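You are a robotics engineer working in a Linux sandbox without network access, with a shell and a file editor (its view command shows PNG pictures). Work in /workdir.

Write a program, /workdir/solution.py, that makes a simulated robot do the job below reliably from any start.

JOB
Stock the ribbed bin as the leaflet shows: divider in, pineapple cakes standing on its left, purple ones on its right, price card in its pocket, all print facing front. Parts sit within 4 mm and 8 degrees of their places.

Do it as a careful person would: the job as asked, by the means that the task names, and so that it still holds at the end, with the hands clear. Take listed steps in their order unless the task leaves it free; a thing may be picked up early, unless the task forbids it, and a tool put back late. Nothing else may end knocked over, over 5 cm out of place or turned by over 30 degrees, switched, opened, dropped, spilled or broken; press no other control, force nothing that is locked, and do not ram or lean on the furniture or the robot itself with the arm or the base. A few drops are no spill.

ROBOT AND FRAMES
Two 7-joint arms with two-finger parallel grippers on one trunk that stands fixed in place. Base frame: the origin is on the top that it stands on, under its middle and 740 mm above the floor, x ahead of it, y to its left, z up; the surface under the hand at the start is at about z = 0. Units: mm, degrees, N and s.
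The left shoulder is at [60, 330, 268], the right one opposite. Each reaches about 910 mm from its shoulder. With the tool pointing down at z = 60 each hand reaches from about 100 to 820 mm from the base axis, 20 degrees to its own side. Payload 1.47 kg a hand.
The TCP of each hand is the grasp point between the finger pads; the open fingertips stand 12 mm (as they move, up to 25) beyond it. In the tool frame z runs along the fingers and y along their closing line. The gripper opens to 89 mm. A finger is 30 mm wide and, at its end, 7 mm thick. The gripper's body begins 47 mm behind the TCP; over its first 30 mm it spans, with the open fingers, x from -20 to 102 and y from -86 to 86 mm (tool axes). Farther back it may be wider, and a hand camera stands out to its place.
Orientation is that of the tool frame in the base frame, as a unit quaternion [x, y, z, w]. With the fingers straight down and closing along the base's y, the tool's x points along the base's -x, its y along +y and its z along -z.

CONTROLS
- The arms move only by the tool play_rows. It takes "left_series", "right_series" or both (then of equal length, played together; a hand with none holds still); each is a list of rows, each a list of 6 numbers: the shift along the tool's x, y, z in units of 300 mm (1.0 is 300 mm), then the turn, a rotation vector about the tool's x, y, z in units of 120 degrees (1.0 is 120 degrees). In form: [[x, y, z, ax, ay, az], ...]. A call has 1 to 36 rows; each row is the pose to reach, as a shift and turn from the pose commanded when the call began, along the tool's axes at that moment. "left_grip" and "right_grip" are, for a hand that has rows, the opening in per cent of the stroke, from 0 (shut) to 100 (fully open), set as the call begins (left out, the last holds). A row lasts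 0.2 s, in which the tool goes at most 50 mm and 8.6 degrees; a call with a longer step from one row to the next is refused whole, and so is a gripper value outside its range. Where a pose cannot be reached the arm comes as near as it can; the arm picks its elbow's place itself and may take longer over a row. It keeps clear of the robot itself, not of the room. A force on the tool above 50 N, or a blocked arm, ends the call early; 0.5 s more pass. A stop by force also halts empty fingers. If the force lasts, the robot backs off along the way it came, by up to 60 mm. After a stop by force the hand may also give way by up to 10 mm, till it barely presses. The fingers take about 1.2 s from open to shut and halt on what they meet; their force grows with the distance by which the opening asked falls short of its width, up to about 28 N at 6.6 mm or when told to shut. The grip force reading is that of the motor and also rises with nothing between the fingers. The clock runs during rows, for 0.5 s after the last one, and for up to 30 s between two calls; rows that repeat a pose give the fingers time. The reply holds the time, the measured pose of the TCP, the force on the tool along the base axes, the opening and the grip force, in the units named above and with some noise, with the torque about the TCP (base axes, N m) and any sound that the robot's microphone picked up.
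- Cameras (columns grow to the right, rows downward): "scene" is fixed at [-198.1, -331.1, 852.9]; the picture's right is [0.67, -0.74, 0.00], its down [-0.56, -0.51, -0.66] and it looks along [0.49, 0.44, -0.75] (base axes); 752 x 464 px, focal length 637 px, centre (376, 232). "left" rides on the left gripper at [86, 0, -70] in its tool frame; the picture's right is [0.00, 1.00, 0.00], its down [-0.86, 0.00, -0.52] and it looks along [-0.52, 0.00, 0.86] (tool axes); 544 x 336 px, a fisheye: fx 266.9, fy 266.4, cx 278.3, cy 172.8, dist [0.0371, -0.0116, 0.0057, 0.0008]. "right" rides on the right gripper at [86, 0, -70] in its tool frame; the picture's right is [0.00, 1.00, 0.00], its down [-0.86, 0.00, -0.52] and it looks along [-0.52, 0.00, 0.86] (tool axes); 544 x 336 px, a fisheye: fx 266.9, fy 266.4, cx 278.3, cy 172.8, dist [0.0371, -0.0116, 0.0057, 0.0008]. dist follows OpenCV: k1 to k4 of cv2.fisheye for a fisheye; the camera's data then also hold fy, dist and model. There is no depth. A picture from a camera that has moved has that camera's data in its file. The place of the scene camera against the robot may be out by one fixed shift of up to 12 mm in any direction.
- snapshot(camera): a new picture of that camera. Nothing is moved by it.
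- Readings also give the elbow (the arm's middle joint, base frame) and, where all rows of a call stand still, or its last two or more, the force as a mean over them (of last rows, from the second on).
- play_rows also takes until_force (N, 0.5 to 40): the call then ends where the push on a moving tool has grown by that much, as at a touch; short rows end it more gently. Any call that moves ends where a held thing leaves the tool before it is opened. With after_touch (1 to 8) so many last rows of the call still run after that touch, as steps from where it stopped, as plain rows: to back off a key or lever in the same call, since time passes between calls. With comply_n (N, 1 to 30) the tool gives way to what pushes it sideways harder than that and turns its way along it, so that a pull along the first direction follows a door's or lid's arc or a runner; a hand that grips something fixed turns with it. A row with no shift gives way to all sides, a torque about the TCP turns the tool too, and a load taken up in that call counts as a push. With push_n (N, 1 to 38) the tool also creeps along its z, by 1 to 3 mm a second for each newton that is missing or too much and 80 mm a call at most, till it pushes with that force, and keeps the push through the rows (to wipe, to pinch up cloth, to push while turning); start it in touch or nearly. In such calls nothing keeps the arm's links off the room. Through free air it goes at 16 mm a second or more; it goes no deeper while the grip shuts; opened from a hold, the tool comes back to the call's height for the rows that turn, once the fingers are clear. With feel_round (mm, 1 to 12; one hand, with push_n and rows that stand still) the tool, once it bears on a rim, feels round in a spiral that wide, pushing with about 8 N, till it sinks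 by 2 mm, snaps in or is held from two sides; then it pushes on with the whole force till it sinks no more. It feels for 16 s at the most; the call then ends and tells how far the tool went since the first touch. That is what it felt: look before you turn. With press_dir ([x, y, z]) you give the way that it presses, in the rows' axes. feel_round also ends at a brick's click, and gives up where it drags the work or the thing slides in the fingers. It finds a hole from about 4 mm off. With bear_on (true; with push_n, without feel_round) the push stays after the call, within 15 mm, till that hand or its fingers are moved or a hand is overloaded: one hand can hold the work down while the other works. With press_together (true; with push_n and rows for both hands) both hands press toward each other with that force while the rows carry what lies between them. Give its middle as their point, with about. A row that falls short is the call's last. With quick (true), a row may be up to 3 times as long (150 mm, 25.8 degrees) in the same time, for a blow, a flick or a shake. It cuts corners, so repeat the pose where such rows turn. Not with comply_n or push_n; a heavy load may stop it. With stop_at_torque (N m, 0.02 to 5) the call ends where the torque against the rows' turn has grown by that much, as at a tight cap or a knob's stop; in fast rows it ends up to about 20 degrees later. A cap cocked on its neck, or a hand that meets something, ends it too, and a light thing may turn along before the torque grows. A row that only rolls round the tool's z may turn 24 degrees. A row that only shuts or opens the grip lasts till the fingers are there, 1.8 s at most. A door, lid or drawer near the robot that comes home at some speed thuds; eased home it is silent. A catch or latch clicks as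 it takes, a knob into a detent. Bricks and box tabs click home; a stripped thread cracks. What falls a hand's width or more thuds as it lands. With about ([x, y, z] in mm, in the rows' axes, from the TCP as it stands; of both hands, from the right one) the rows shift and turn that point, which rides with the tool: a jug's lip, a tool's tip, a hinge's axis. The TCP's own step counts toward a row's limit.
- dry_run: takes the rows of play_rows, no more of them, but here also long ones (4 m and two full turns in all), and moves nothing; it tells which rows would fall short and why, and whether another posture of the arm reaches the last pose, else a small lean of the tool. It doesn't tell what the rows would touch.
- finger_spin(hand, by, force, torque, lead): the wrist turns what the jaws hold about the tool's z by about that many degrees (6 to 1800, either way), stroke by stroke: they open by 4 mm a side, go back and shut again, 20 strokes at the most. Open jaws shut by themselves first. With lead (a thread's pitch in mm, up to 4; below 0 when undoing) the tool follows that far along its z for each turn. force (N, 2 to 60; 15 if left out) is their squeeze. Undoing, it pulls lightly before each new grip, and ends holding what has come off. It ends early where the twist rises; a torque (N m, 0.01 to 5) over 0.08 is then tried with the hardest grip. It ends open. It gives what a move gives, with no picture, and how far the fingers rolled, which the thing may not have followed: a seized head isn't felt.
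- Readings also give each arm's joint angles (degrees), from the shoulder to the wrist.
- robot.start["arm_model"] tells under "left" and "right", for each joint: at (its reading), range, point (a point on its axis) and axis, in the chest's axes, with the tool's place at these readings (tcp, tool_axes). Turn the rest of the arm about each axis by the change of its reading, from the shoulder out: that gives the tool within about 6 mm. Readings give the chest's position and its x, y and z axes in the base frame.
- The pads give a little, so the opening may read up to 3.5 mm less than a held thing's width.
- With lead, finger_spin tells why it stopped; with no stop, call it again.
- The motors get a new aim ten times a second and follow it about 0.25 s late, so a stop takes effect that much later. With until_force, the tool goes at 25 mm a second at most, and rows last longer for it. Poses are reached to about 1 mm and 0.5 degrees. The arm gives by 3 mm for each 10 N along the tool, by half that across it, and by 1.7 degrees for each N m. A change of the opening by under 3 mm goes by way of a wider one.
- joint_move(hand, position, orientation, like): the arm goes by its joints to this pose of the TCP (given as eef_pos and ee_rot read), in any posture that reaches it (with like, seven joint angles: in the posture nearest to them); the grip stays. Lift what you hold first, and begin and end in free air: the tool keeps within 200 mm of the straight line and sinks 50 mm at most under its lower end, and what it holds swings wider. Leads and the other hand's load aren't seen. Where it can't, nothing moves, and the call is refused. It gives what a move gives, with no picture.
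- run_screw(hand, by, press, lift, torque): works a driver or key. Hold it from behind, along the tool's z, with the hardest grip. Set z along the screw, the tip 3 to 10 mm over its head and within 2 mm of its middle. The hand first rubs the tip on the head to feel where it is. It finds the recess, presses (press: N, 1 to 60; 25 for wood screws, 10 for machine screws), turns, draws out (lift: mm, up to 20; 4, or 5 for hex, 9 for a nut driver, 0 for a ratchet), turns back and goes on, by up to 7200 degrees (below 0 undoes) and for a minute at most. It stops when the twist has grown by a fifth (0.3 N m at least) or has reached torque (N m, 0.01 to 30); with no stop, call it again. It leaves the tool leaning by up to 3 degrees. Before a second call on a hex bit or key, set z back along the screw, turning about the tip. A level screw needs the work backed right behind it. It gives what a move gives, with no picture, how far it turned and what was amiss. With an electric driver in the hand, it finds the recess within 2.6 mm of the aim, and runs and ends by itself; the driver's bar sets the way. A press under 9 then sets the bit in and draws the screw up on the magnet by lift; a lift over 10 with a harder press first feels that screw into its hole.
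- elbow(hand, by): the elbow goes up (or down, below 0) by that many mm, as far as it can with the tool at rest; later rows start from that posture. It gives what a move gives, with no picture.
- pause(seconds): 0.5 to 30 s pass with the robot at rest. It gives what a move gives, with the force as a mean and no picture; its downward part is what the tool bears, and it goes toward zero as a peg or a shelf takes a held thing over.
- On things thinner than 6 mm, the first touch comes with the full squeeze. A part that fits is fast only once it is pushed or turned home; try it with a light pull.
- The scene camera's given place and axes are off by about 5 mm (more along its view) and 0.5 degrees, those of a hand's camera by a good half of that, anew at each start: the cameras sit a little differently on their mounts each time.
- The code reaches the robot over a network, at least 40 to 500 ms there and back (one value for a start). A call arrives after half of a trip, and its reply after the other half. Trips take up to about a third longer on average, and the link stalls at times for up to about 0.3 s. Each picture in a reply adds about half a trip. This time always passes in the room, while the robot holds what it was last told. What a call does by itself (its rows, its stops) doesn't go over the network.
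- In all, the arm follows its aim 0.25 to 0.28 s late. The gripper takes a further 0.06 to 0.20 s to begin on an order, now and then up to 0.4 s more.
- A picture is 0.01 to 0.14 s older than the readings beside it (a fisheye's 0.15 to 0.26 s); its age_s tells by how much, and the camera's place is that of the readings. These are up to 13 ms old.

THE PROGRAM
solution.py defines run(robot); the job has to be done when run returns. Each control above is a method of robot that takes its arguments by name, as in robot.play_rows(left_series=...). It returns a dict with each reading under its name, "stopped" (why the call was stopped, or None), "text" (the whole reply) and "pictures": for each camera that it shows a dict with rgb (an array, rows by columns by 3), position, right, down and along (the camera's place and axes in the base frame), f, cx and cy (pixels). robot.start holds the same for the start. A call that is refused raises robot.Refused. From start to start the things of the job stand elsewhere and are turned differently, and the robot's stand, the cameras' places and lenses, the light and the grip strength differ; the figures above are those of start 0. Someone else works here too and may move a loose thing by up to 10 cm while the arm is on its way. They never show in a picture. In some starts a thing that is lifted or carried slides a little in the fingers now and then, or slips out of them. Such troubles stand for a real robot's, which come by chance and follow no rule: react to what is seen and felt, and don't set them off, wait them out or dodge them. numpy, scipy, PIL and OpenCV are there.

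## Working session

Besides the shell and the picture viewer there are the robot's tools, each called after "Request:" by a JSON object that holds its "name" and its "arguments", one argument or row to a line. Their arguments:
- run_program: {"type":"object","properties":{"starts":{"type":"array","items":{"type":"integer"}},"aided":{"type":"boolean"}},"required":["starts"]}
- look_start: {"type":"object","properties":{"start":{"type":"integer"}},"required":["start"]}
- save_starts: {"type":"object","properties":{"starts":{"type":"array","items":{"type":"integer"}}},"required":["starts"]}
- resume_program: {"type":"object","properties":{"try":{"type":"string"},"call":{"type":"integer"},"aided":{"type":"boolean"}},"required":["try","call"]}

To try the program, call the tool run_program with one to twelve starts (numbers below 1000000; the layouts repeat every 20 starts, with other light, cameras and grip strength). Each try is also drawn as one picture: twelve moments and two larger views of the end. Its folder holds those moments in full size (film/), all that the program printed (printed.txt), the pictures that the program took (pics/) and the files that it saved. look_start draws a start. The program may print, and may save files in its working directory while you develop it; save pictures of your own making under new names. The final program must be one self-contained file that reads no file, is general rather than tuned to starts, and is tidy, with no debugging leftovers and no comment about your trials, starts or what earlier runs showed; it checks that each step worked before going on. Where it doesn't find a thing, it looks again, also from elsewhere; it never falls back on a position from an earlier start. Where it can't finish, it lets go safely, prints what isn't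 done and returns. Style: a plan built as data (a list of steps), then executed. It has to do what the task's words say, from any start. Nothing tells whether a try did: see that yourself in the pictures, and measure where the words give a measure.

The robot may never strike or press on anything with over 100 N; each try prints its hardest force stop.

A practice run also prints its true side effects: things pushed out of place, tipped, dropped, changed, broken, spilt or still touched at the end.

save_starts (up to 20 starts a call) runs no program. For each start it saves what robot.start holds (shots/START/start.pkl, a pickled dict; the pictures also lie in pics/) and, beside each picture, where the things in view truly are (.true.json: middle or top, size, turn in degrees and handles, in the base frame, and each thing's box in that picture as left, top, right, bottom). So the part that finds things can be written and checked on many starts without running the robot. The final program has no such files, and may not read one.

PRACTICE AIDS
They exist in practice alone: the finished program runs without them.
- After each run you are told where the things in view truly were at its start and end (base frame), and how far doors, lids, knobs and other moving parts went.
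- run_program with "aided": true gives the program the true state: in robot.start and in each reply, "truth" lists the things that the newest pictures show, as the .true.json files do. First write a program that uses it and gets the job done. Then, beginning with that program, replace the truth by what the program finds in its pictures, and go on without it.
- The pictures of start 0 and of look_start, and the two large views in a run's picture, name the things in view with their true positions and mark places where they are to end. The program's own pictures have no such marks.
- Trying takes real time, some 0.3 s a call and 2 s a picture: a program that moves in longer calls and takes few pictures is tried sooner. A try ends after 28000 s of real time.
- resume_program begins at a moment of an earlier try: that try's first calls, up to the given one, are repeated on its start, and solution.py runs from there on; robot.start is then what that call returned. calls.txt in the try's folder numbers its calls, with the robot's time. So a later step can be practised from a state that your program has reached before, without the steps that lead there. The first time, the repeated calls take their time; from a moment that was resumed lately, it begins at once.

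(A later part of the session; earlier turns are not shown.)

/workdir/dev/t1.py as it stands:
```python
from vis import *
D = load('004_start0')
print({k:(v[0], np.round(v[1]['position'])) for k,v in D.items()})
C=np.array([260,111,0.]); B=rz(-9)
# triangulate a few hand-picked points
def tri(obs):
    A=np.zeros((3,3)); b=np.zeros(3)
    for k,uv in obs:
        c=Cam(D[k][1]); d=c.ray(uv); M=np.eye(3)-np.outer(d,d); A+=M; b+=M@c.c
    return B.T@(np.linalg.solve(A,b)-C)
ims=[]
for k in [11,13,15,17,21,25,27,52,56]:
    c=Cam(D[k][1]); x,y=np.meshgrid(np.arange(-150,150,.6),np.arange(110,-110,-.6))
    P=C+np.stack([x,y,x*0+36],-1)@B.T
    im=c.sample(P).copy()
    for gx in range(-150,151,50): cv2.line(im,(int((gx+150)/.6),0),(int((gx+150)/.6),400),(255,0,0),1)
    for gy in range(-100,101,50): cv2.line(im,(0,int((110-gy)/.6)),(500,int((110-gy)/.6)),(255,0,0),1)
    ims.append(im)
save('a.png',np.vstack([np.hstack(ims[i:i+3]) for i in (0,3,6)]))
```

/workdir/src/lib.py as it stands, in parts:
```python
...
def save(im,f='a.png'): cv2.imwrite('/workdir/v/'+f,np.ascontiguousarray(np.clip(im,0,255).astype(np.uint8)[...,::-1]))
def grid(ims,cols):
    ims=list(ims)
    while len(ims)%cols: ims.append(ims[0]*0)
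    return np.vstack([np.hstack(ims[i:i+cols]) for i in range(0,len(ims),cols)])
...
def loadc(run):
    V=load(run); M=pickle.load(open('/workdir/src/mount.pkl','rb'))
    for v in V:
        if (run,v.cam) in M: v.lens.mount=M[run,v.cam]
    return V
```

View /workdir/v/a.png

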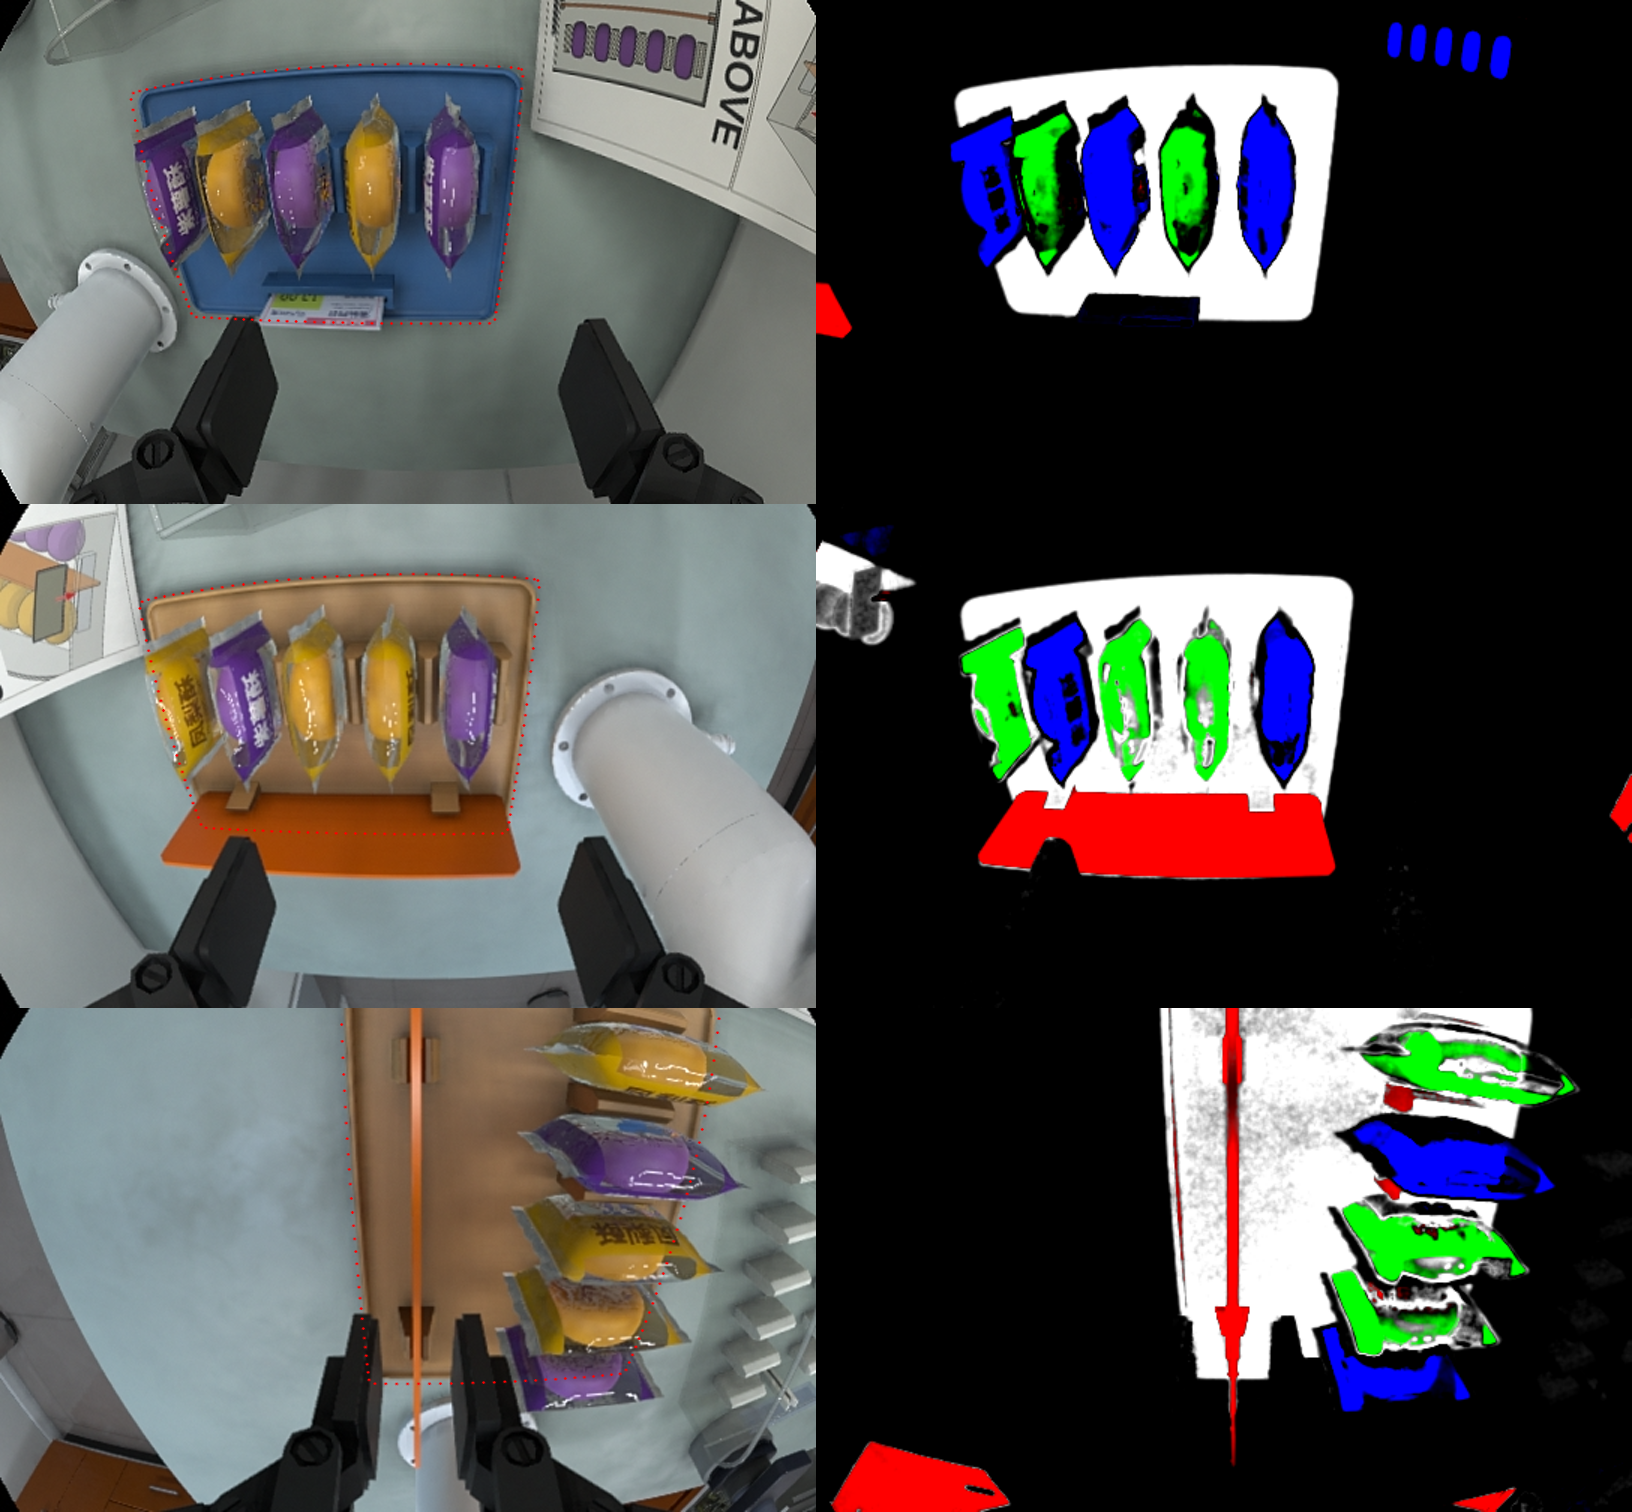

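```bash
cd /workdir; ls; ls src dev runs; cat src/p1.py; cat src/p2.py
```

```text
dev
pics
runs
shots
solution.py
src
start0
v
dev:
aided.py
aided2.py
aided3.py
base.py
brief.sh
crop.py
e1.py
e2.py
e3.py
head.py
kin.py
lay.py
mont.py
ms.py
sheet.py
t1.py
t2.py
t3.py
t4.py
t5.py
t6.py
t7.py
t8.py
t9.py
vis.py
x004.npy

runs:
002_start18
003_start0
004_start0
005_start0
006_start0
007_start0
008_start0
009_start0
009_start118
009_start215
010_start215
011_start0
011_start215
012_start0
013_start111
013_start114
013_start118
013_start215
014_start0
015_start0

src:
lib.py
mount.pkl
p1.py
p2.py
p3.py
t1.py
t2.py
"""Stock the ribbed bin: divider, pineapple cakes, purple cakes, price card.

Lengths are in mm, angles in degrees, and poses are 4 x 4 matrices. The frame of a part has x through
its thickness (the print faces -x), y along its length and z up. The frame of the bin lies under the
middle of its ribs, with x from the card pocket to the back wall and y to its left.
"""
import itertools
from dataclasses import dataclass
from functools import cached_property

import cv2
import numpy as np
from scipy.ndimage import map_coordinates
from scipy.optimize import least_squares
from scipy.spatial.transform import Rotation


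# ---------------------------------------------------------------- poses

def frame(x=0.0, y=0.0, z=0.0, yaw=0.0, pitch=0.0, roll=0.0):
    pose = np.eye(4)
    pose[:3, :3] = Rotation.from_euler('ZYX', [yaw, pitch, roll], degrees=True).as_matrix()
    pose[:3, 3] = x, y, z
    return pose


def twist(step):
    """The pose of a shift (three numbers) and a rotation vector (three more)."""
    pose = np.eye(4)
    pose[:3, :3] = cv2.Rodrigues(np.radians(np.array(step[3:], float)))[0]
    pose[:3, 3] = step[:3]
    return pose


def between(a, b):
    """The shift and rotation vector that lead from pose a to pose b, along the axes of a."""
    step = np.linalg.inv(a) @ b
    return np.r_[step[:3, 3], Rotation.from_matrix(step[:3, :3]).as_rotvec(degrees=True)]


def carry(pose, points):
    return np.asarray(points, float) @ pose[:3, :3].T + pose[:3, 3]


def local(pose, points):
    return (np.asarray(points, float) - pose[:3, 3]) @ pose[:3, :3]


def at_height(pose, z):
    moved = pose.copy()
    moved[2, 3] = z
    return moved


def raised(pose, by):
    return at_height(pose, pose[2, 3] + by)


def wrap(angle):
    return (angle + 180) % 360 - 180


def heading(vector):
    return np.degrees(np.arctan2(vector[1], vector[0]))


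def yaw_of(pose):
    return wrap(heading(pose[:, 1]) - 90)


# ---------------------------------------------------------------- shapes

class Prism:
    """A convex outline in x and z (anticlockwise), drawn out along y, with points along its edges."""

    def __init__(self, outline, length, spacing=5.0):
        outline = np.array(outline, float)
        count = len(outline)
        near = np.insert(outline, 1, -length / 2, axis=1)
        far = np.insert(outline, 1, length / 2, axis=1)
        sides = np.cross([0, 1, 0], np.roll(near, -1, 0) - near)
        normals = np.vstack([sides / np.linalg.norm(sides, axis=1, keepdims=True), [0, -1, 0], [0, 1, 0]])
        self.corners = np.vstack([near, far])
        self.normals, self.reach = normals, (self.corners @ normals.T).max(0)
        samples = []
        for i in range(count):
            j = (i + 1) % count
            for a, b, faces in ((near[i], far[i], [(i - 1) % count, i]), (near[i], near[j], [i, count]),
                                (far[i], far[j], [i, count + 1])):
                upper, lower = sorted(normals[faces], key=lambda normal: -normal[2])
                span = np.linalg.norm(b - a)
                steps = max(1, int(span / spacing))
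                samples += [(a + (b - a) * (k + 0.5) / steps, (b - a) / span, upper, lower) for k in range(steps)]
        self.points, self.tangents, self.upper, self.lower = np.array(samples).transpose(1, 0, 2)

    def hides(self, pose, points, eye):
        """Which of the points this solid, standing at the pose, hides from the eye."""
        points = local(pose, points)
        depth = self.reach - 0.15 - points @ self.normals.T
        slope = (local(pose, eye) - points) @ self.normals.T
        crossing = depth / np.where(abs(slope) < 1e-9, 1e-9, slope)
        return np.where(slope < 0, crossing, 0).max(1, initial=0) < np.where(slope >= 0, crossing, 1).min(1, initial=1)


def box(thickness, length, low, high, spacing=5.0):
    half = thickness / 2
    return Prism([(-half, low), (half, low), (half, high), (-half, high)], length, spacing)


PITCH = 44.0
RIB = Prism([(-6, 3), (6, 3), (6, 34.3), (2.2, 41.1), (-2.2, 41.1), (-6, 34.3)], 42.7)
RIBS = [frame((k - 2.5) * PITCH, side * 54) for k in range(6) for side in (1, -1)]
TRAY = box(270, 200, 0, 16, spacing=8)
PACK = Prism([(-3, -37), (3, -37), (15, -22), (15, 22), (3, 38), (-3, 38), (-15, 22), (-15, -22)], 98)
DIVIDER = box(3, 252, -44, 44)
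CARD = box(2, 90, -27, 27, spacing=3)


# ---------------------------------------------------------------- pictures

def ramp(value, low, high):
    return np.clip((value - low) / (high - low), 0, 1)


@dataclass
class Lens:
    """What is learnt about one camera: the colour that it gives the table, and how it sits off its mount."""
    table: np.ndarray = None
    mount: tuple = (0.0,) * 6
    known: bool = False


class View:
    """One picture, with the means to project points into it and to tell its colours apart."""

    def __init__(self, picture, lens):
        self.picture, self.lens = picture, lens
        left, _, right = np.linalg.svd(np.array([picture['right'], picture['down'], picture['along']], float).T)
        self.nominal = frame(*picture['position'])
        self.nominal[:3, :3] = left @ right
        self.rgb = picture['rgb'].astype(np.float32)
        if lens.table is None:
            lens.table = self.table_colour()

    def table_colour(self):
        pixels = self.rgb.reshape(-1, 3)
        pixels = pixels[(pixels.min(1) > 30) & (pixels.max(1) < 1.45 * pixels.min(1))]
        colour = np.median(pixels, 0)
        for _ in range(5):
            tint = np.log(pixels / colour)
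            tint = abs(tint - tint.mean(1, keepdims=True)).max(1)
            colour = np.median(pixels[tint <= max(0.04, np.percentile(tint, 20))], 0)
        return colour

    @property
    def pose(self):
        return self.nominal @ twist(self.lens.mount)

    @property
    def eye(self):
        return self.pose[:3, 3]

    def project(self, points):
        picture, ray = self.picture, local(self.pose, points)
        radius = np.hypot(ray[..., 0], ray[..., 1]) + 1e-9
        angle = np.arctan2(radius, ray[..., 2])
        if 'dist' in picture:
            bent = angle * np.polyval([*picture['dist'][::-1], 1], angle ** 2)
        else:
            bent = np.tan(np.minimum(angle, 1.4))
        focal = [picture['f'], picture.get('fy', picture['f'])]
        return ray[..., :2] * (bent / radius)[..., None] * focal + [picture['cx'], picture['cy']]

    def inside(self, pixels, margin=2):
        return ((pixels >= margin) & (pixels <= np.array(self.rgb.shape[1::-1]) - 1 - margin)).all(-1)

    def sample(self, name, points):
        """A map's values where the points show; zero outside the picture."""
        pixels = self.project(points).astype(np.float32)
        flat = pixels.reshape(-1, pixels.shape[-2], 2)
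        return cv2.remap(self.maps[name], flat, None, cv2.INTER_LINEAR).reshape(pixels.shape[:-1])

    @cached_property
    def maps(self):
        """Maps of the picture, each high where its namesake shows."""
        red, green, blue = cv2.split((cv2.GaussianBlur(self.rgb, (0, 0), 0.6) + 2) / self.lens.table.astype(np.float32))
        total = red + green + blue
        warm, cool = (red - green) / total, (blue - (red + green) / 2) / total
        lit = ramp(np.maximum(red, blue), 0.2, 0.3)
        hue, strength = np.degrees(np.arctan2(cool, warm)), np.hypot(warm, cool)

        def hues(low, high, soft=3):
            return ramp(hue, low - soft, low + soft) * ramp(hue, high + soft, high - soft) * lit

        maps = {
            'light': total / 3,
            'cool': cool * lit,
            'grey': ramp(strength, 0.07, 0.04) * ramp(total, 1.2, 1.6),
            'blue': hues(100, 135) * ramp(strength, 0.03, 0.16),
            'brown': hues(-59, -44) * ramp(strength, 0.04, 0.15) * ramp(strength, 0.33, 0.28),
            'purple': hues(15, 75) * ramp(strength, 0.04, 0.12),
            'pineapple': hues(-82, -57, 2) * ramp(strength, 0.2, 0.28),
            'divider': hues(-53, -32, 2) * ramp(warm, 0.14, 0.28),
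            'lime': hues(-112, -88) * ramp(strength, 0.05, 0.15),
            'dark': 1 - lit,
        }
        relief = maps['light'] / cv2.medianBlur((maps['light'] * 100).clip(1, 255).astype(np.uint8), 31) * 100 - 1
        maps['ridge'] = relief.clip(-0.15, 0.15) / 0.15 * maps['grey']
        for tray in ('blue', 'brown'):
            maps[tray + ' tray'] = maps[tray] - maps['grey']
        return {name: values.astype(np.float32) for name, values in maps.items()}


# ---------------------------------------------------------------- finding things

def search(view, marks, centre, reach, yaws, cell=2.5):
    """Coarse poses of an upright thing, best first. Marks are level patches: (map, z, weight, x, y, dx, dy)."""
    size = int(max(np.hypot(abs(x) + dx / 2, abs(y) + dy / 2) for *_, x, y, dx, dy in marks) / cell) + 1
    steps = np.arange(-size - int(reach / cell), size + int(reach / cell) + 1) * cell
    grid = np.stack(np.meshgrid(steps + centre[0], steps + centre[1]), -1)
    layers = {key: view.sample(key[0], np.insert(grid, 2, key[1], axis=2)) for key in {mark[:2] for mark in marks}}
    found = []
    for yaw in yaws:
        stencils = {key: np.zeros((2 * size + 1,) * 2, np.float32) for key in layers}
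        for name, z, weight, x, y, dx, dy in marks:
            patch = carry(frame(yaw=yaw), [(x + i * dx / 2, y + j * dy / 2, 0)
                                           for i, j in ((-1, -1), (1, -1), (1, 1), (-1, 1))])
            cv2.fillConvexPoly(stencils[name, z], np.int32((patch[:, :2] / cell + size) * 16), weight, shift=4)
        score = sum(cv2.matchTemplate(layers[key], stencils[key], cv2.TM_CCORR) for key in layers)
        _, best, _, (i, j) = cv2.minMaxLoc(score)
        total = sum(abs(stencil).sum() for stencil in stencils.values())
        found.append((best / total, frame(*grid[j + size, i + size], 0, yaw)))
    return sorted(found, key=lambda entry: -entry[0])


def edge_points(view, solid, pose, name, blockers):
    """Points on a solid's edges that the view should show, each with a point along and a point inside the edge."""
    sight = local(pose, view.eye) - solid.points
    sight /= np.linalg.norm(sight, axis=1, keepdims=True)
    upper, lower = (sight * solid.upper).sum(1) > 0.03, (sight * solid.lower).sum(1) > 0.03
    inward = -solid.upper - solid.lower
    shown = upper != lower
    if name == 'light' and solid is RIB:
        shown = upper & (solid.upper[:, 2] > 0.1)
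        inward = solid.upper * (solid.upper * solid.lower).sum(1, keepdims=True) - solid.lower
    points = carry(pose, np.stack([solid.points, solid.points + solid.tangents / 10, solid.points + inward / 10], 1)[shown])
    for blocker, where in blockers:
        points = points[~blocker.hides(where, points[:, 0], view.eye)]
    return points[view.inside(view.project(points[:, 0]), 4)]


def match_edges(view, name, points, span):
    """Where the map rises most steeply across each edge point: (pixels, normals, weights, usable)."""
    here, along, inner = view.project(points).transpose(1, 0, 2)
    normal = (along - here)[:, ::-1] * [-1, 1]
    normal *= (np.sign((normal * (inner - here)).sum(1)) / np.linalg.norm(normal, axis=1).clip(1e-9))[:, None]
    steps = np.arange(-span - 1, span + 1.01, 0.25)
    across = (here[:, None] + steps[:, None] * normal[:, None]).transpose(2, 0, 1)[::-1]
    profile = map_coordinates(view.maps[name], across, order=1, mode='nearest')
    rise = profile[:, 8:] - profile[:, :-8]
    peak = rise.argmax(1)
    index, rows = peak.clip(1, rise.shape[1] - 2), np.arange(len(peak))
    before, top, after = rise[rows, index - 1], rise[rows, index], rise[rows, index + 1]
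    offset = steps[index + 4] + 0.125 * (before - after) / np.minimum(before - 2 * top + after, -1e-6)
    full = 0.2 if name == 'light' else 0.4
    weight = np.where((peak == index) & (top > full / 4), np.minimum(top / full, 1), 0)
    usable = map_coordinates(view.maps['dark'], across, order=1, mode='nearest').max(1) < 0.5
    return here + offset[:, None].clip(-span, span) * normal, normal, weight, usable


def fit_edges(views, solids, pose, slack, blockers=(), fixed=(), spans=(7, 4, 2.5, 1.5), lens=None):
    """Lay a thing's edges onto the views. Returns its pose and the share of its edges that is borne out.

    solids are (solid, pose in the thing, map); blockers ride with the thing and fixed ones stand in the room.
    slack is the doubt in each of the pose's six freedoms. With a lens, its mount is fitted as well.
    """
    slack = np.array(slack, float)
    free = np.flatnonzero(slack)
    doubt = np.r_[slack[free], [3, 3, 3, 0.3, 0.3, 0.3] if lens else []]
    guess = np.r_[np.zeros(len(free)), lens.mount if lens else []]

    def posed(numbers):
        step = np.zeros(6)
        step[free] = numbers[:len(free)]
        if lens:
            lens.mount = numbers[len(free):]
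        return pose @ twist(step)

    def misfit(numbers):
        now = posed(numbers)
        return np.concatenate([((view.project(carry(now, points)) - pixels) * normal).sum(1)
                               for view, points, pixels, normal in matches])

    for span in spans:
        now, matches, weights = posed(guess), [], []
        hiding = [(solid, now @ where) for solid, where in blockers] + list(fixed)
        for view, name in itertools.product(views, sorted({name for *_, name in solids})):
            points = np.concatenate([edge_points(view, solid, now @ where, name, ())
                                     for solid, where, its in solids if its == name])
            for solid, where in hiding:
                points = points[~solid.hides(where, points[:, 0], view.eye)]
            pixels, normal, weight, usable = match_edges(view, name, points, span)
            matches.append((view, local(now, points[usable, 0]), pixels[usable], normal[usable]))
            weights.append(weight[usable])
        weights = np.concatenate(weights)
        if np.count_nonzero(weights) < 12:
            return pose, 0.0
        guess = least_squares(lambda numbers: np.r_[misfit(numbers) * weights, 0.5 * numbers / doubt], guess,
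                              loss='cauchy', f_scale=0.15 * span + 0.1, x_scale=doubt, xtol=1e-4, ftol=1e-4).x
    share = np.mean((abs(misfit(guess)) < 0.8) & (weights > 0))
    return posed(guess), share
```

```bash
cd /workdir; cat src/p3.py; cat src/lib.py; cat src/t1.py; cat src/t2.py
```

```text
RIB_MARKS = ([('ridge', 38, -0.3, 0, side * 54, 330, 44) for side in (1, -1)]
             + [('ridge', 38, 1.0, rib[0, 3], rib[1, 3], 8, 42) for rib in RIBS])
RIB_EDGES = [(RIB, rib, 'light') for rib in RIBS]
RIB_BLOCKS = [(RIB, rib) for rib in RIBS]
ON_TABLE = (5, 5, 0, 0, 0, 3)


def calibrate(views, poses):
    """Fit a camera's mount to views of the empty bin, given its pose as each of them shows it."""
    lens, corners = views[0].lens, np.concatenate([carry(rib, RIB.corners) for rib in RIBS])
    start = frame(*poses[0][:2, 3], 0, yaw_of(poses[0]))
    shown = [view.project(carry(pose, corners)) for view, pose in zip(views, poses)]

    def misfit(numbers):
        lens.mount = numbers[3:]
        points = carry(start @ frame(*numbers[:2], 0, numbers[2]), corners)
        return np.concatenate([(view.project(points) - pixels).ravel() for view, pixels in zip(views, shown)]
                              + [numbers[3:] / [1, 1, 1, 0.1, 0.1, 0.1]])

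    numbers = least_squares(misfit, np.zeros(9)).x
    lens.mount = numbers[3:]
    return fit_edges(views, RIB_EDGES, start @ frame(*numbers[:2], 0, numbers[2]), ON_TABLE, RIB_BLOCKS,
                     spans=(2.5, 1.5, 1.5), lens=lens)
import pickle,glob,time
for f in ('p1','p2','p3'): exec(open(f'/workdir/src/{f}.py').read())
def load(run):
    L=pickle.load(open(f'/workdir/runs/{run}/log.pkl','rb')); out=[]; lens={c:Lens() for c in('left','right','scene')}; T={}
    for i,(tag,rep,last) in enumerate(L):
        for t in rep.get('truth',[]): T[t['name']]=t
        for c,p in rep.get('pictures',{}).items():
            v=View(p,lens[c]); v.cam,v.tag,v.k,v.last,v.truth,v.T=c,tag,i+1,last,rep.get('truth'),dict(T); out.append(v)
    return out
def tbin(v):
    t=v.T['ribbed cake bin']; return frame(*t['centre'][:2],0,t['yaw']+90)@frame(8.5)
def ttray(v,c):
    t=v.T[c+' cake tray']; return frame(*t['centre'][:2],0,t['yaw']+90+180*(c=='brown'))
def err(a,b,sym=360):
    d=between(a,b); y=(yaw_of(b)-yaw_of(a)+sym/2)%sym-sym/2; return np.round([d[0],d[1],y],1)
def save(im,f='a.png'): cv2.imwrite('/workdir/v/'+f,np.ascontiguousarray(np.clip(im,0,255).astype(np.uint8)[...,::-1]))
def grid(ims,cols):
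    ims=list(ims)
    while len(ims)%cols: ims.append(ims[0]*0)
    return np.vstack([np.hstack(ims[i:i+cols]) for i in range(0,len(ims),cols)])
def dots(v,P,sc=2,col=(255,0,0),im=None):
    if im is None: im=cv2.resize(v.picture['rgb'],None,fx=sc,fy=sc,interpolation=cv2.INTER_CUBIC)
    for u in (v.project(P)+.5)*sc-.5: cv2.circle(im,tuple(np.int32(u*16)),12,col,-1,cv2.LINE_AA,4)
    return im
RUNS=['013_start111','013_start114','013_start118','013_start215','011_start0']
def loadc(run):
    V=load(run); M=pickle.load(open('/workdir/src/mount.pkl','rb'))
    for v in V:
        if (run,v.cam) in M: v.lens.mount=M[run,v.cam]
    return V
exec(open('lib.py').read()); M={}
for run in RUNS:
    V=load(run)
    for h in('right','left'):
        C=[v for v in V if v.tag=='cal' and v.cam==h]; P=[];S=[]
        for v in C:
            f=search(v,RIB_MARKS,tbin(v)[:2,3]+[20,30],120,np.arange(-90,90,3)); p,s=fit_edges([v],RIB_EDGES,f[0][1],(5,5,5,0.3,0.3,3),RIB_BLOCKS,spans=(5,4,3,2,1.5)); P.append(p); S.append(round(float(s),2))
        p,s=calibrate(C,P)
        print(run,h,S,err(tbin(C[0]),p,180),round(s,2),np.round(C[0].lens.mount,2)); M[run,h]=C[0].lens.mount; M[run,h,'bin']=p
    print('   L-R',err(M[run,'left','bin'],M[run,'right','bin'],180))
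    if run in RUNS[1:3]:
        ims=[dots(v,np.concatenate([edge_points(v,RIB,p@r,'light',[(RIB,p@q) for q in RIBS])[:,0] for r in RIBS]),3)[100:800,400:1200] for v in C[1:]]; save(grid(ims,2))
pickle.dump(M,open('mount.pkl','wb'))
exec(open('lib.py').read())
V=loadc('013_start111'); ims=[]
for v in [v for v in V if v.tag=='tray'][1:3]+[v for v in V if v.tag in('lifted card','hover divider')]:
    c='blue' if v.cam=='right' else 'brown'
    im=dots(v,edge_points(v,TRAY,ttray(v,c),c,[])[:,0],1.5); ims+=[im,cv2.resize(np.dstack([np.maximum(v.maps[c],v.maps['divider']),np.maximum(v.maps[c],v.maps['pineapple']),np.maximum(v.maps[c],v.maps['purple'])])*255,None,fx=1.5,fy=1.5)]
save(grid(ims[:6],2))
```

```bash
cd /workdir; cat dev/aided3.py
```

```text
import itertools, pickle, re
import numpy as np
from scipy.spatial.transform import Rotation as Rot

def rz(d): return Rot.from_euler('z', d, degrees=True).as_matrix()
def tool(a): return Rot.from_euler('ZYX', [a[0], 180 + a[1], 0], degrees=True).as_matrix()
def wrap(a): return (a + 180) % 360 - 180
def at(p, z): return np.r_[p[:2], z]
SH = {'left': np.array([60, 330.]), 'right': np.array([60, -330.])}
PARK = {'left': ((310, 560, 270), (-140, 0)), 'right': ((370, -450, 270), (-200, 0))}
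LOG = []
class Arm:
    def __init__(s, robot, h):
        s.r, s.h, s.last = robot, h, robot.start
        s.p, s.R = s.meas()
    def meas(s): return np.array(s.last[s.h + '_eef_pos'], float), Rot.from_quat(s.last[s.h + '_ee_rot']).as_matrix()
    def az(s, p): d = np.array(p[:2]) - SH[s.h]; return np.degrees(np.arctan2(d[1], d[0]))
    def j7(s, p, a): return wrap(s.az(p - 250 * tool(a)[:, 2]) - a[0] - 180)
    def swing(s, p, a, tag=''):
        p = np.array(p, float); R = tool(a); m = 1 if s.h == 'right' else -1
        like = [m * s.az(p - 250 * R[:, 2]), -25, 0, 140, 0, 65, m * s.j7(p, a)]; t0 = LOG[-1][2]['time'] if LOG else 0
        s.moved = False
        try: r = s.r.joint_move(hand=s.h, position=p.tolist(), orientation=Rot.from_matrix(R).as_quat().tolist(), like=[float(x) for x in like])
        except s.r.Refused as e: print('    REFUSED', tag, p, a, str(e)[:200]); return False
        s.moved = True; s.last = r; LOG.append((tag, r, r)); mp, mR = s.meas()
        if VERB: print('      jm', tag, np.round(mp - p, 1), np.round(Rot.from_matrix(mR @ R.T).as_rotvec(degrees=True), 1), np.round(r[s.h + '_joint angles']).astype(int).tolist(), round(r['time'] - t0, 1))
        if r['stopped']: s.p, s.R = mp, mR; print('   ', len(LOG), tag, 'at', mp, 'STOP', r['stopped'][:100]); return False
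        s.p, s.R = p, R; return True
    def line(s, legs, pace, turn):
        p0, R0 = s.p, s.R; y0 = np.degrees(np.arctan2(-R0[0, 1], R0[1, 1])); a0 = np.array([y0, np.degrees(np.arcsin(R0[2, 0]))]); out = []
        a0[0] = s.az(p0) - 180 - wrap(s.az(p0) - 180 - y0)
        for p, a in legs:
            p = np.array(p, float); a = np.array([s.az(p) - 180 - wrap(s.az(p) - 180 - a[0]), a[1]])
            n = int(max(1, np.ceil(np.linalg.norm(p - p0) / pace), np.ceil(np.linalg.norm(a - a0) / turn)))
            out += [(p0 + (p - p0) * k / n, a0 + (a - a0) * k / n) for k in range(1, n + 1)]; p0, a0 = p, a
        return out
    def dry(s, legs):
        t = s.r.dry_run(**{s.h + '_series': [np.r_[s.R.T @ (p - s.p) / 300, Rot.from_matrix(s.R.T @ tool(a)).as_rotvec(degrees=True) / 120].tolist() for p, a in s.line(legs, 400, 50)]})['text']
        if not t.startswith('every'): print('   no', t[:170])
        return t.startswith('every')
    def travel(s, p, a, tag=''):
        if s.swing(p, a, tag): return True
        if s.last['stopped'] and s.moved: return False
        P = s.line([(p, a)], 400, 90)
        for k, (q, b) in enumerate(P):
            if not s.go([q], b, tag=tag, fine=k == len(P) - 1): return False
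        return True
    def rows(s, way, pace, fine):
        P, p0, R0 = [], s.p, s.R
        for p, R in way:
            p = np.array(p, float); v = Rot.from_matrix(R0.T @ R).as_rotvec(degrees=True)
            n = int(max(1, np.ceil(np.linalg.norm(p - p0) / pace), np.ceil(np.linalg.norm(v) / 6)))
            P += [(p0 + (p - p0) * k / n, R0 @ Rot.from_rotvec(v * k / n, degrees=True).as_matrix()) for k in range(1, n + 1)]; p0, R0 = p, R
        if fine:
            q = P[-2][0] if len(P) > 1 else s.p; d = np.linalg.norm(p0 - q)
            P[-1:] = [(p0 + (q - p0) * t / d, R0) for t in (12, 5, 2, .5) if t < d * .7] + [P[-1]]
        return [np.r_[s.R.T @ (p - s.p) / 300, Rot.from_matrix(s.R.T @ R).as_rotvec(degrees=True) / 120].tolist() for p, R in P]
    def go(s, way, a=None, grip=None, pace=40, fine=False, tag='', **kw):
        R1 = s.R if a is None else tool(a)
        if grip is not None: kw[s.h + '_grip'] = float(np.clip(grip / .888, 0, 100))
        s.last = r = s.r.play_rows(**{s.h + '_series': s.rows([(p, R1) for p in way], pace, fine)}, **kw); LOG.append((tag, r, r))
        p, R = s.meas(); short = 'out of reach' in r['text']
        if r['stopped'] or short:
            s.p = p; s.R = R if short or 'changed' not in r['stopped'] else R1
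            if short or 'changed' not in r['stopped']: print('   ', len(LOG), tag, 'at', p, 'STOP', (r['stopped'] or '')[:100], [l[:200] for l in r['text'].split('\n') if 'out of reach' in l])
            return False
        tp = np.array(way[-1], float); s.p, s.R = tp + (p - tp) * (.5 if fine else 0), R1
        return True
    def grip(s, g):
        s.last = r = s.r.play_rows(**{s.h + '_series': [[0.] * 6], s.h + '_grip': float(g / .888)}); LOG.append(('grip', r, r))
        return r[s.h + '_finger_gap']
    def snap(s, tag):
        r = s.r.snapshot(camera=s.h); LOG.append((tag, r, s.last)); return r
    @property
    def gap(s): return s.last[s.h + '_finger_gap']
VERB = False
def run(robot):
    try: job(robot)
    finally: pickle.dump(LOG, open('log.pkl', 'wb')); print('=' * 1500)

def job(robot):
    A = {h: Arm(robot, h) for h in SH}; seen = {}
    def truth():
        for _, r, _ in LOG[::-1]:
            if 'truth' in r: return r['truth']
    def thing(name, near=None):
        c = [t for t in truth() if name in t['name']]
        if not c: return seen[name]
        seen[name] = t = min(c, key=lambda t: np.linalg.norm(np.array(t['centre']) - (near if near is not None else 0)))
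        return t
    def binp():
        t = thing('ribbed'); y = t['yaw'] + 90; return np.r_[t['centre'][:2], 0] + rz(y) @ [8.5, 0, 0], y
    def park(h): A[h].travel(*PARK[h], tag='park')
    park('right'); A['left'].swing((300, 400, 290), (-180, 25), 'over'); A['left'].snap('over'); park('left')
    A['right'].swing((300, -180, 290), (-180, 25), 'over'); A['right'].snap('over'); LOG.append(('scene', robot.snapshot(camera='scene'), A['right'].last))
    for h in ('right', 'left'):
        a = A[h]; T = np.array(thing('blue' if h == 'right' else 'brown')['centre']) + [0, 35 if h == 'right' else -35, 0]
        y = -90 if h == 'right' else -270
        for dx in (-60, 70): a.swing(at(T + [dx, 0, 0], 200), (y, 0), 'tray'); a.snap('tray')
        C, Y = binp()
        for yaw in (-90, -170, -20) if h == 'right' else (-340, -190, -270):
            a.swing(at(C, 200), (yaw, 10), 'cal'); a.snap('cal')
        if h == 'right': park(h)
    active = 'left'; allp = {}
    for _, r, _ in LOG:
        for t in r.get('truth', []):
            if 'pack' in t['name']: allp[tuple(np.round(np.array(t['centre']) / 3))] = t
    packs = list(allp.values()); print(len(packs), 'packs')
    C, Y = binp(); steps = [('divider', 'left', None, (-4, 0, 48))]
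    for kind, col in (('pineapple', 54), ('purple', -54)):
        ps = sorted([t for t in packs if kind in t['name']], key=lambda t: -t['centre'][0])[:5]
        hs = ['left' if t['centre'][1] > C[1] else 'right' for t in ps]
        def cost(h, k):
            q = (C + rz(Y) @ [k * 44 - 88, col, 0])[:2]; r = np.linalg.norm(q - SH[h]); o = np.linalg.norm(q - SH['left' if h == 'right' else 'right'])
            return max(0, 230 - r) ** 2 + max(0, r - 600) ** 2 + max(0, 230 - o) ** 2 + r * r * 1e-4
        best = min(itertools.permutations(range(5)), key=lambda m: sum(cost(h, k) for h, k in zip(hs, m)))
        steps += sorted([(kind, h, np.array(t['centre']), (k * 44 - 88, col, 41)) for t, h, k in zip(ps, hs, best)], key=lambda s: (s[1] == 'right') == (kind == 'pineapple'))
    steps.append(('card', 'right', None, (-139.3, 0, 65))); steps = [s + (0,) for s in steps]
    while steps:
        kind, h, near, dest, tries = steps.pop(0); a = A[h]
        half = {'divider': 44, 'card': 27}.get(kind, 37); gap = {'divider': 22, 'card': 18}.get(kind, 33.5); up = {'divider': 36, 'card': 30}.get(kind, 30); H = 130 + half + up
        def poses(side, lean, off):
            t = thing(kind, near); C, Y = binp(); c = np.array(t['centre']); f = t['yaw'] - (90 if kind != 'divider' else 0)
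            g = Y + 180 if kind != 'divider' else f + (Y - 90 - f + 90) % 180 - 90
            u = up + lean / 5
            return c + rz(f) @ [0, off, u], (f + side, lean), C + rz(Y) @ dest + rz(g) @ [0, off, u], (g + side, lean)
        def pref(o):
            hh = o[0]; p, pa, q, qa = poses(*o[1:]); oh = 'left' if hh == 'right' else 'right'; c = o[2] * 5 + max(abs(A[hh].j7(p, pa)), abs(A[hh].j7(q, qa))) + 100 * (hh != h)
            for x, an in ((p, pa), (q, qa)):
                R = tool(an); d = lambda v, k: np.linalg.norm((x + R @ v)[:2] - SH[k])
                c += 20 * (max(0, 188 - d([0, 0, -250], hh)) + max(0, 228 - d([0, 0, -250], oh)) + max(0, 135 - d([100, 0, -60], oh)) + max(0, 100 - d([100, 0, -60], hh)) + max(0, d([0, 0, 0], hh) - 740))
            return c + (np.linalg.norm(q[:2] - SH[hh]) * .1 if kind == 'card' else 0)
        for o in sorted([(hh, sd, ln, off) for hh in SH for ln in (0, 15, 30) for off in ((22, -22) if kind == 'card' else (0,)) for sd in (90, -90)], key=pref)[:6]:
            if o[0] != active: park(active); active = o[0]
            a = A[active]; p, pa, q, qa = poses(*o[1:]); print(kind, near, dest, o, np.round(pa), np.round(qa), round(pref(o)), 't', LOG[-1][2]['time'])
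            if not a.travel(at(p, 190), pa, 'pre'): continue
            a.go([at(p, 150)], grip=gap, fine=True)
            if a.dry([(p, pa), (at(p, H), pa), (at(q, H), qa), (q, qa)]): break
            a.go([at(p, 190)])
        else: print('SKIP'); continue
        o = o[1:]; a.snap('hover ' + kind)
        p1 = p; p, pa, q, qa = poses(*o)
        if np.linalg.norm(p - p1) > 3: print('    MOVED', p1, p); a.go([at(p, 150)], pa, fine=True)
        a.go([at(p, p[2] + 38)], pa, pace=15, fine=True)
        a.go([p], pace=5, until_force=6, tag='down')
        if half == 37 and a.meas()[0][2] > p[2] + 3:
            z1 = a.meas()[0][2]; a.go([at(p, z1 + 4)], grip=46); a.grip(32); a.go([p], pace=4, until_force=6, tag='down'); print('    spread at', z1)
        dz0 = a.meas()[0][2] - p[2]
        a.grip(0); a.snap('grasp ' + kind)
        def inhand():
            t = thing(kind, a.meas()[0] - [0, 0, up]); return np.round(rz(np.degrees(np.arctan2(-a.R[0, 1], a.R[1, 1]))).T @ (t['centre'] - a.meas()[0]), 1), t['tilt'], a.gap
        i0 = inhand()
        ok = a.go([at(p, p[2] + 50), at(p, H)], pace=20, tag='lift'); il = inhand(); a.snap('lifted ' + kind)
        ok = ok and a.gap > .8 and a.travel(at(q, H), qa, 'carry')
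        i1 = inhand(); a.snap('held ' + kind); print('    inhand dz %.1f' % dz0, *i0, '|', *il, '|', *i1, 'SLID' if np.abs(i1[0] - i0[0]).max() > 2.5 else '')
        if not ok or a.gap < .8:
            LOG.append(('lost', robot.snapshot(camera='scene'), a.last)); t = thing(kind, a.meas()[0] - [0, 0, 100]); print('    LOST', t)
            if np.linalg.norm(np.array(t['centre']) - p) < 45 and tries < 2: steps.insert(0, (kind, h, near, dest, tries + 1))
            if a.gap < .8: continue
            return
        C, Y = binp(); B = rz(Y); c = C + B @ dest
        if np.linalg.norm((c - q)[:2]) > 30: print('    BIN MOVED', c, q)
        qa = (qa[0] + (Y - qa[0] + 45) % 90 - 45, qa[1]); q = c - rz(qa[0]) @ (i1[0] * [1, 0, 1])
        if kind == 'divider':
            a.go([q + B @ [-4, 0, 120], q + B @ [-4, 0, 72], q + B @ [.8, 0, 66]], qa, pace=10, fine=True); a.snap('enter ' + kind)
        elif kind == 'card': a.go([at(q, H), q + [0, 0, 32]], qa, pace=15, fine=True); a.snap('enter ' + kind)
        else: a.go([q + [0, 0, 108]], qa, pace=15, fine=True)
        i2 = inhand(); end = q - [0, 0, 3]
        if half == 37 and dest[0] > 80: end[2] = max(end[2], 86)
        a.go([end], pace=5, until_force=6, tag='insert'); dz = a.meas()[0][2] - q[2]; i3 = inhand()
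        a.grip(34 if half == 37 else 12)
        a.go([at(a.p, a.p[2] + 30), at(a.p, 170)], pace=20, fine=True); a.snap('placed ' + kind)
        C1, Y1 = binp(); t = thing(kind, c); print('    before', *i2, '|', *i3, 'dz %.1f' % dz, 'off', np.round(rz(Y1).T @ (t['centre'] - C1) - dest, 1), t['yaw'], t['tilt'], 'bin moved', np.round(C1 - C, 1)[:2], Y1 - Y)
    C, Y = binp(); a.go([at(a.p, 200)], grip=88); a.travel(at(C, 230), (-150, 20)); a.snap('final'); park(active)
```

```bash
cd /workdir/src; cat > t3.py <<'E'
exec(open('lib.py').read())
V=loadc('013_start111')
print([(v.k,v.tag,v.cam) for v in V if v.tag in('over','tray','cal','scene','final') or v.tag.split()[0] in('hover','grasp','lifted','held','placed','enter')])
S=[v for v in V if v.tag in('over','tray')]
save(grid([v.picture['rgb'] for v in S],3))
E
python t3.py
```

```text
[(3, 'over', 'left'), (6, 'over', 'right'), (7, 'scene', 'scene'), (9, 'tray', 'right'), (11, 'tray', 'right'), (13, 'cal', 'right'), (15, 'cal', 'right'), (17, 'cal', 'right'), (20, 'tray', 'left'), (22, 'tray', 'left'), (24, 'cal', 'left'), (26, 'cal', 'left'), (28, 'cal', 'left'), (31, 'hover divider', 'left'), (35, 'grasp divider', 'left'), (37, 'lifted divider', 'left'), (39, 'held divider', 'left'), (41, 'enter divider', 'left'), (45, 'placed divider', 'left'), (48, 'hover pineapple', 'left'), (52, 'grasp pineapple', 'left'), (54, 'lifted pineapple', 'left'), (56, 'held pineapple', 'left'), (61, 'placed pineapple', 'left'), (64, 'hover pineapple', 'left'), (68, 'grasp pineapple', 'left'), (70, 'lifted pineapple', 'left'), (72, 'held pineapple', 'left'), (77, 'placed pineapple', 'left'), (80, 'hover pineapple', 'left'), (84, 'grasp pineapple', 'left'), (86, 'lifted pineapple', 'left'), (88, 'held pineapple', 'left'), (93, 'placed pineapple',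 'left'), (97, 'hover pineapple', 'right'), (104, 'grasp pineapple', 'right'), (106, 'lifted pineapple', 'right'), (108, 'held pineapple', 'right'), (113, 'placed pineapple', 'right'), (116, 'hover pineapple', 'right'), (123, 'grasp pineapple', 'right'), (125, 'lifted pineapple', 'right'), (127, 'held pineapple', 'right'), (132, 'placed pineapple', 'right'), (135, 'hover purple', 'right'), (139, 'grasp purple', 'right'), (141, 'lifted purple', 'right'), (143, 'held purple', 'right'), (148, 'placed purple', 'right'), (151, 'hover purple', 'right'), (155, 'grasp purple', 'right'), (157, 'lifted purple', 'right'), (159, 'held purple', 'right'), (164, 'placed purple', 'right'), (170, 'hover purple', 'right'), (174, 'grasp purple', 'right'), (176, 'lifted purple', 'right'), (178, 'held purple', 'right'), (183, 'placed purple', 'right'), (187, 'hover purple', 'left'), (191, 'grasp purple', 'left'), (193, 'lifted purple', 'left'), (195, 'held purple', 'left'), (200, 'placed purple', 'left'), (203, 'hover purple', 'left'), (207, 'grasp purple', 'left'), (209, 'lifted purple', 'left'), (211, 'held purple', 'left'), (216, 'placed purple', 'left'), (220, 'hover card', 'right'), (224, 'grasp card', 'right'), (226, 'lifted card', 'right'), (228, 'held card', 'right'), (230, 'enter card', 'right'), (234, 'placed card', 'right'), (237, 'final', 'right')]
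```

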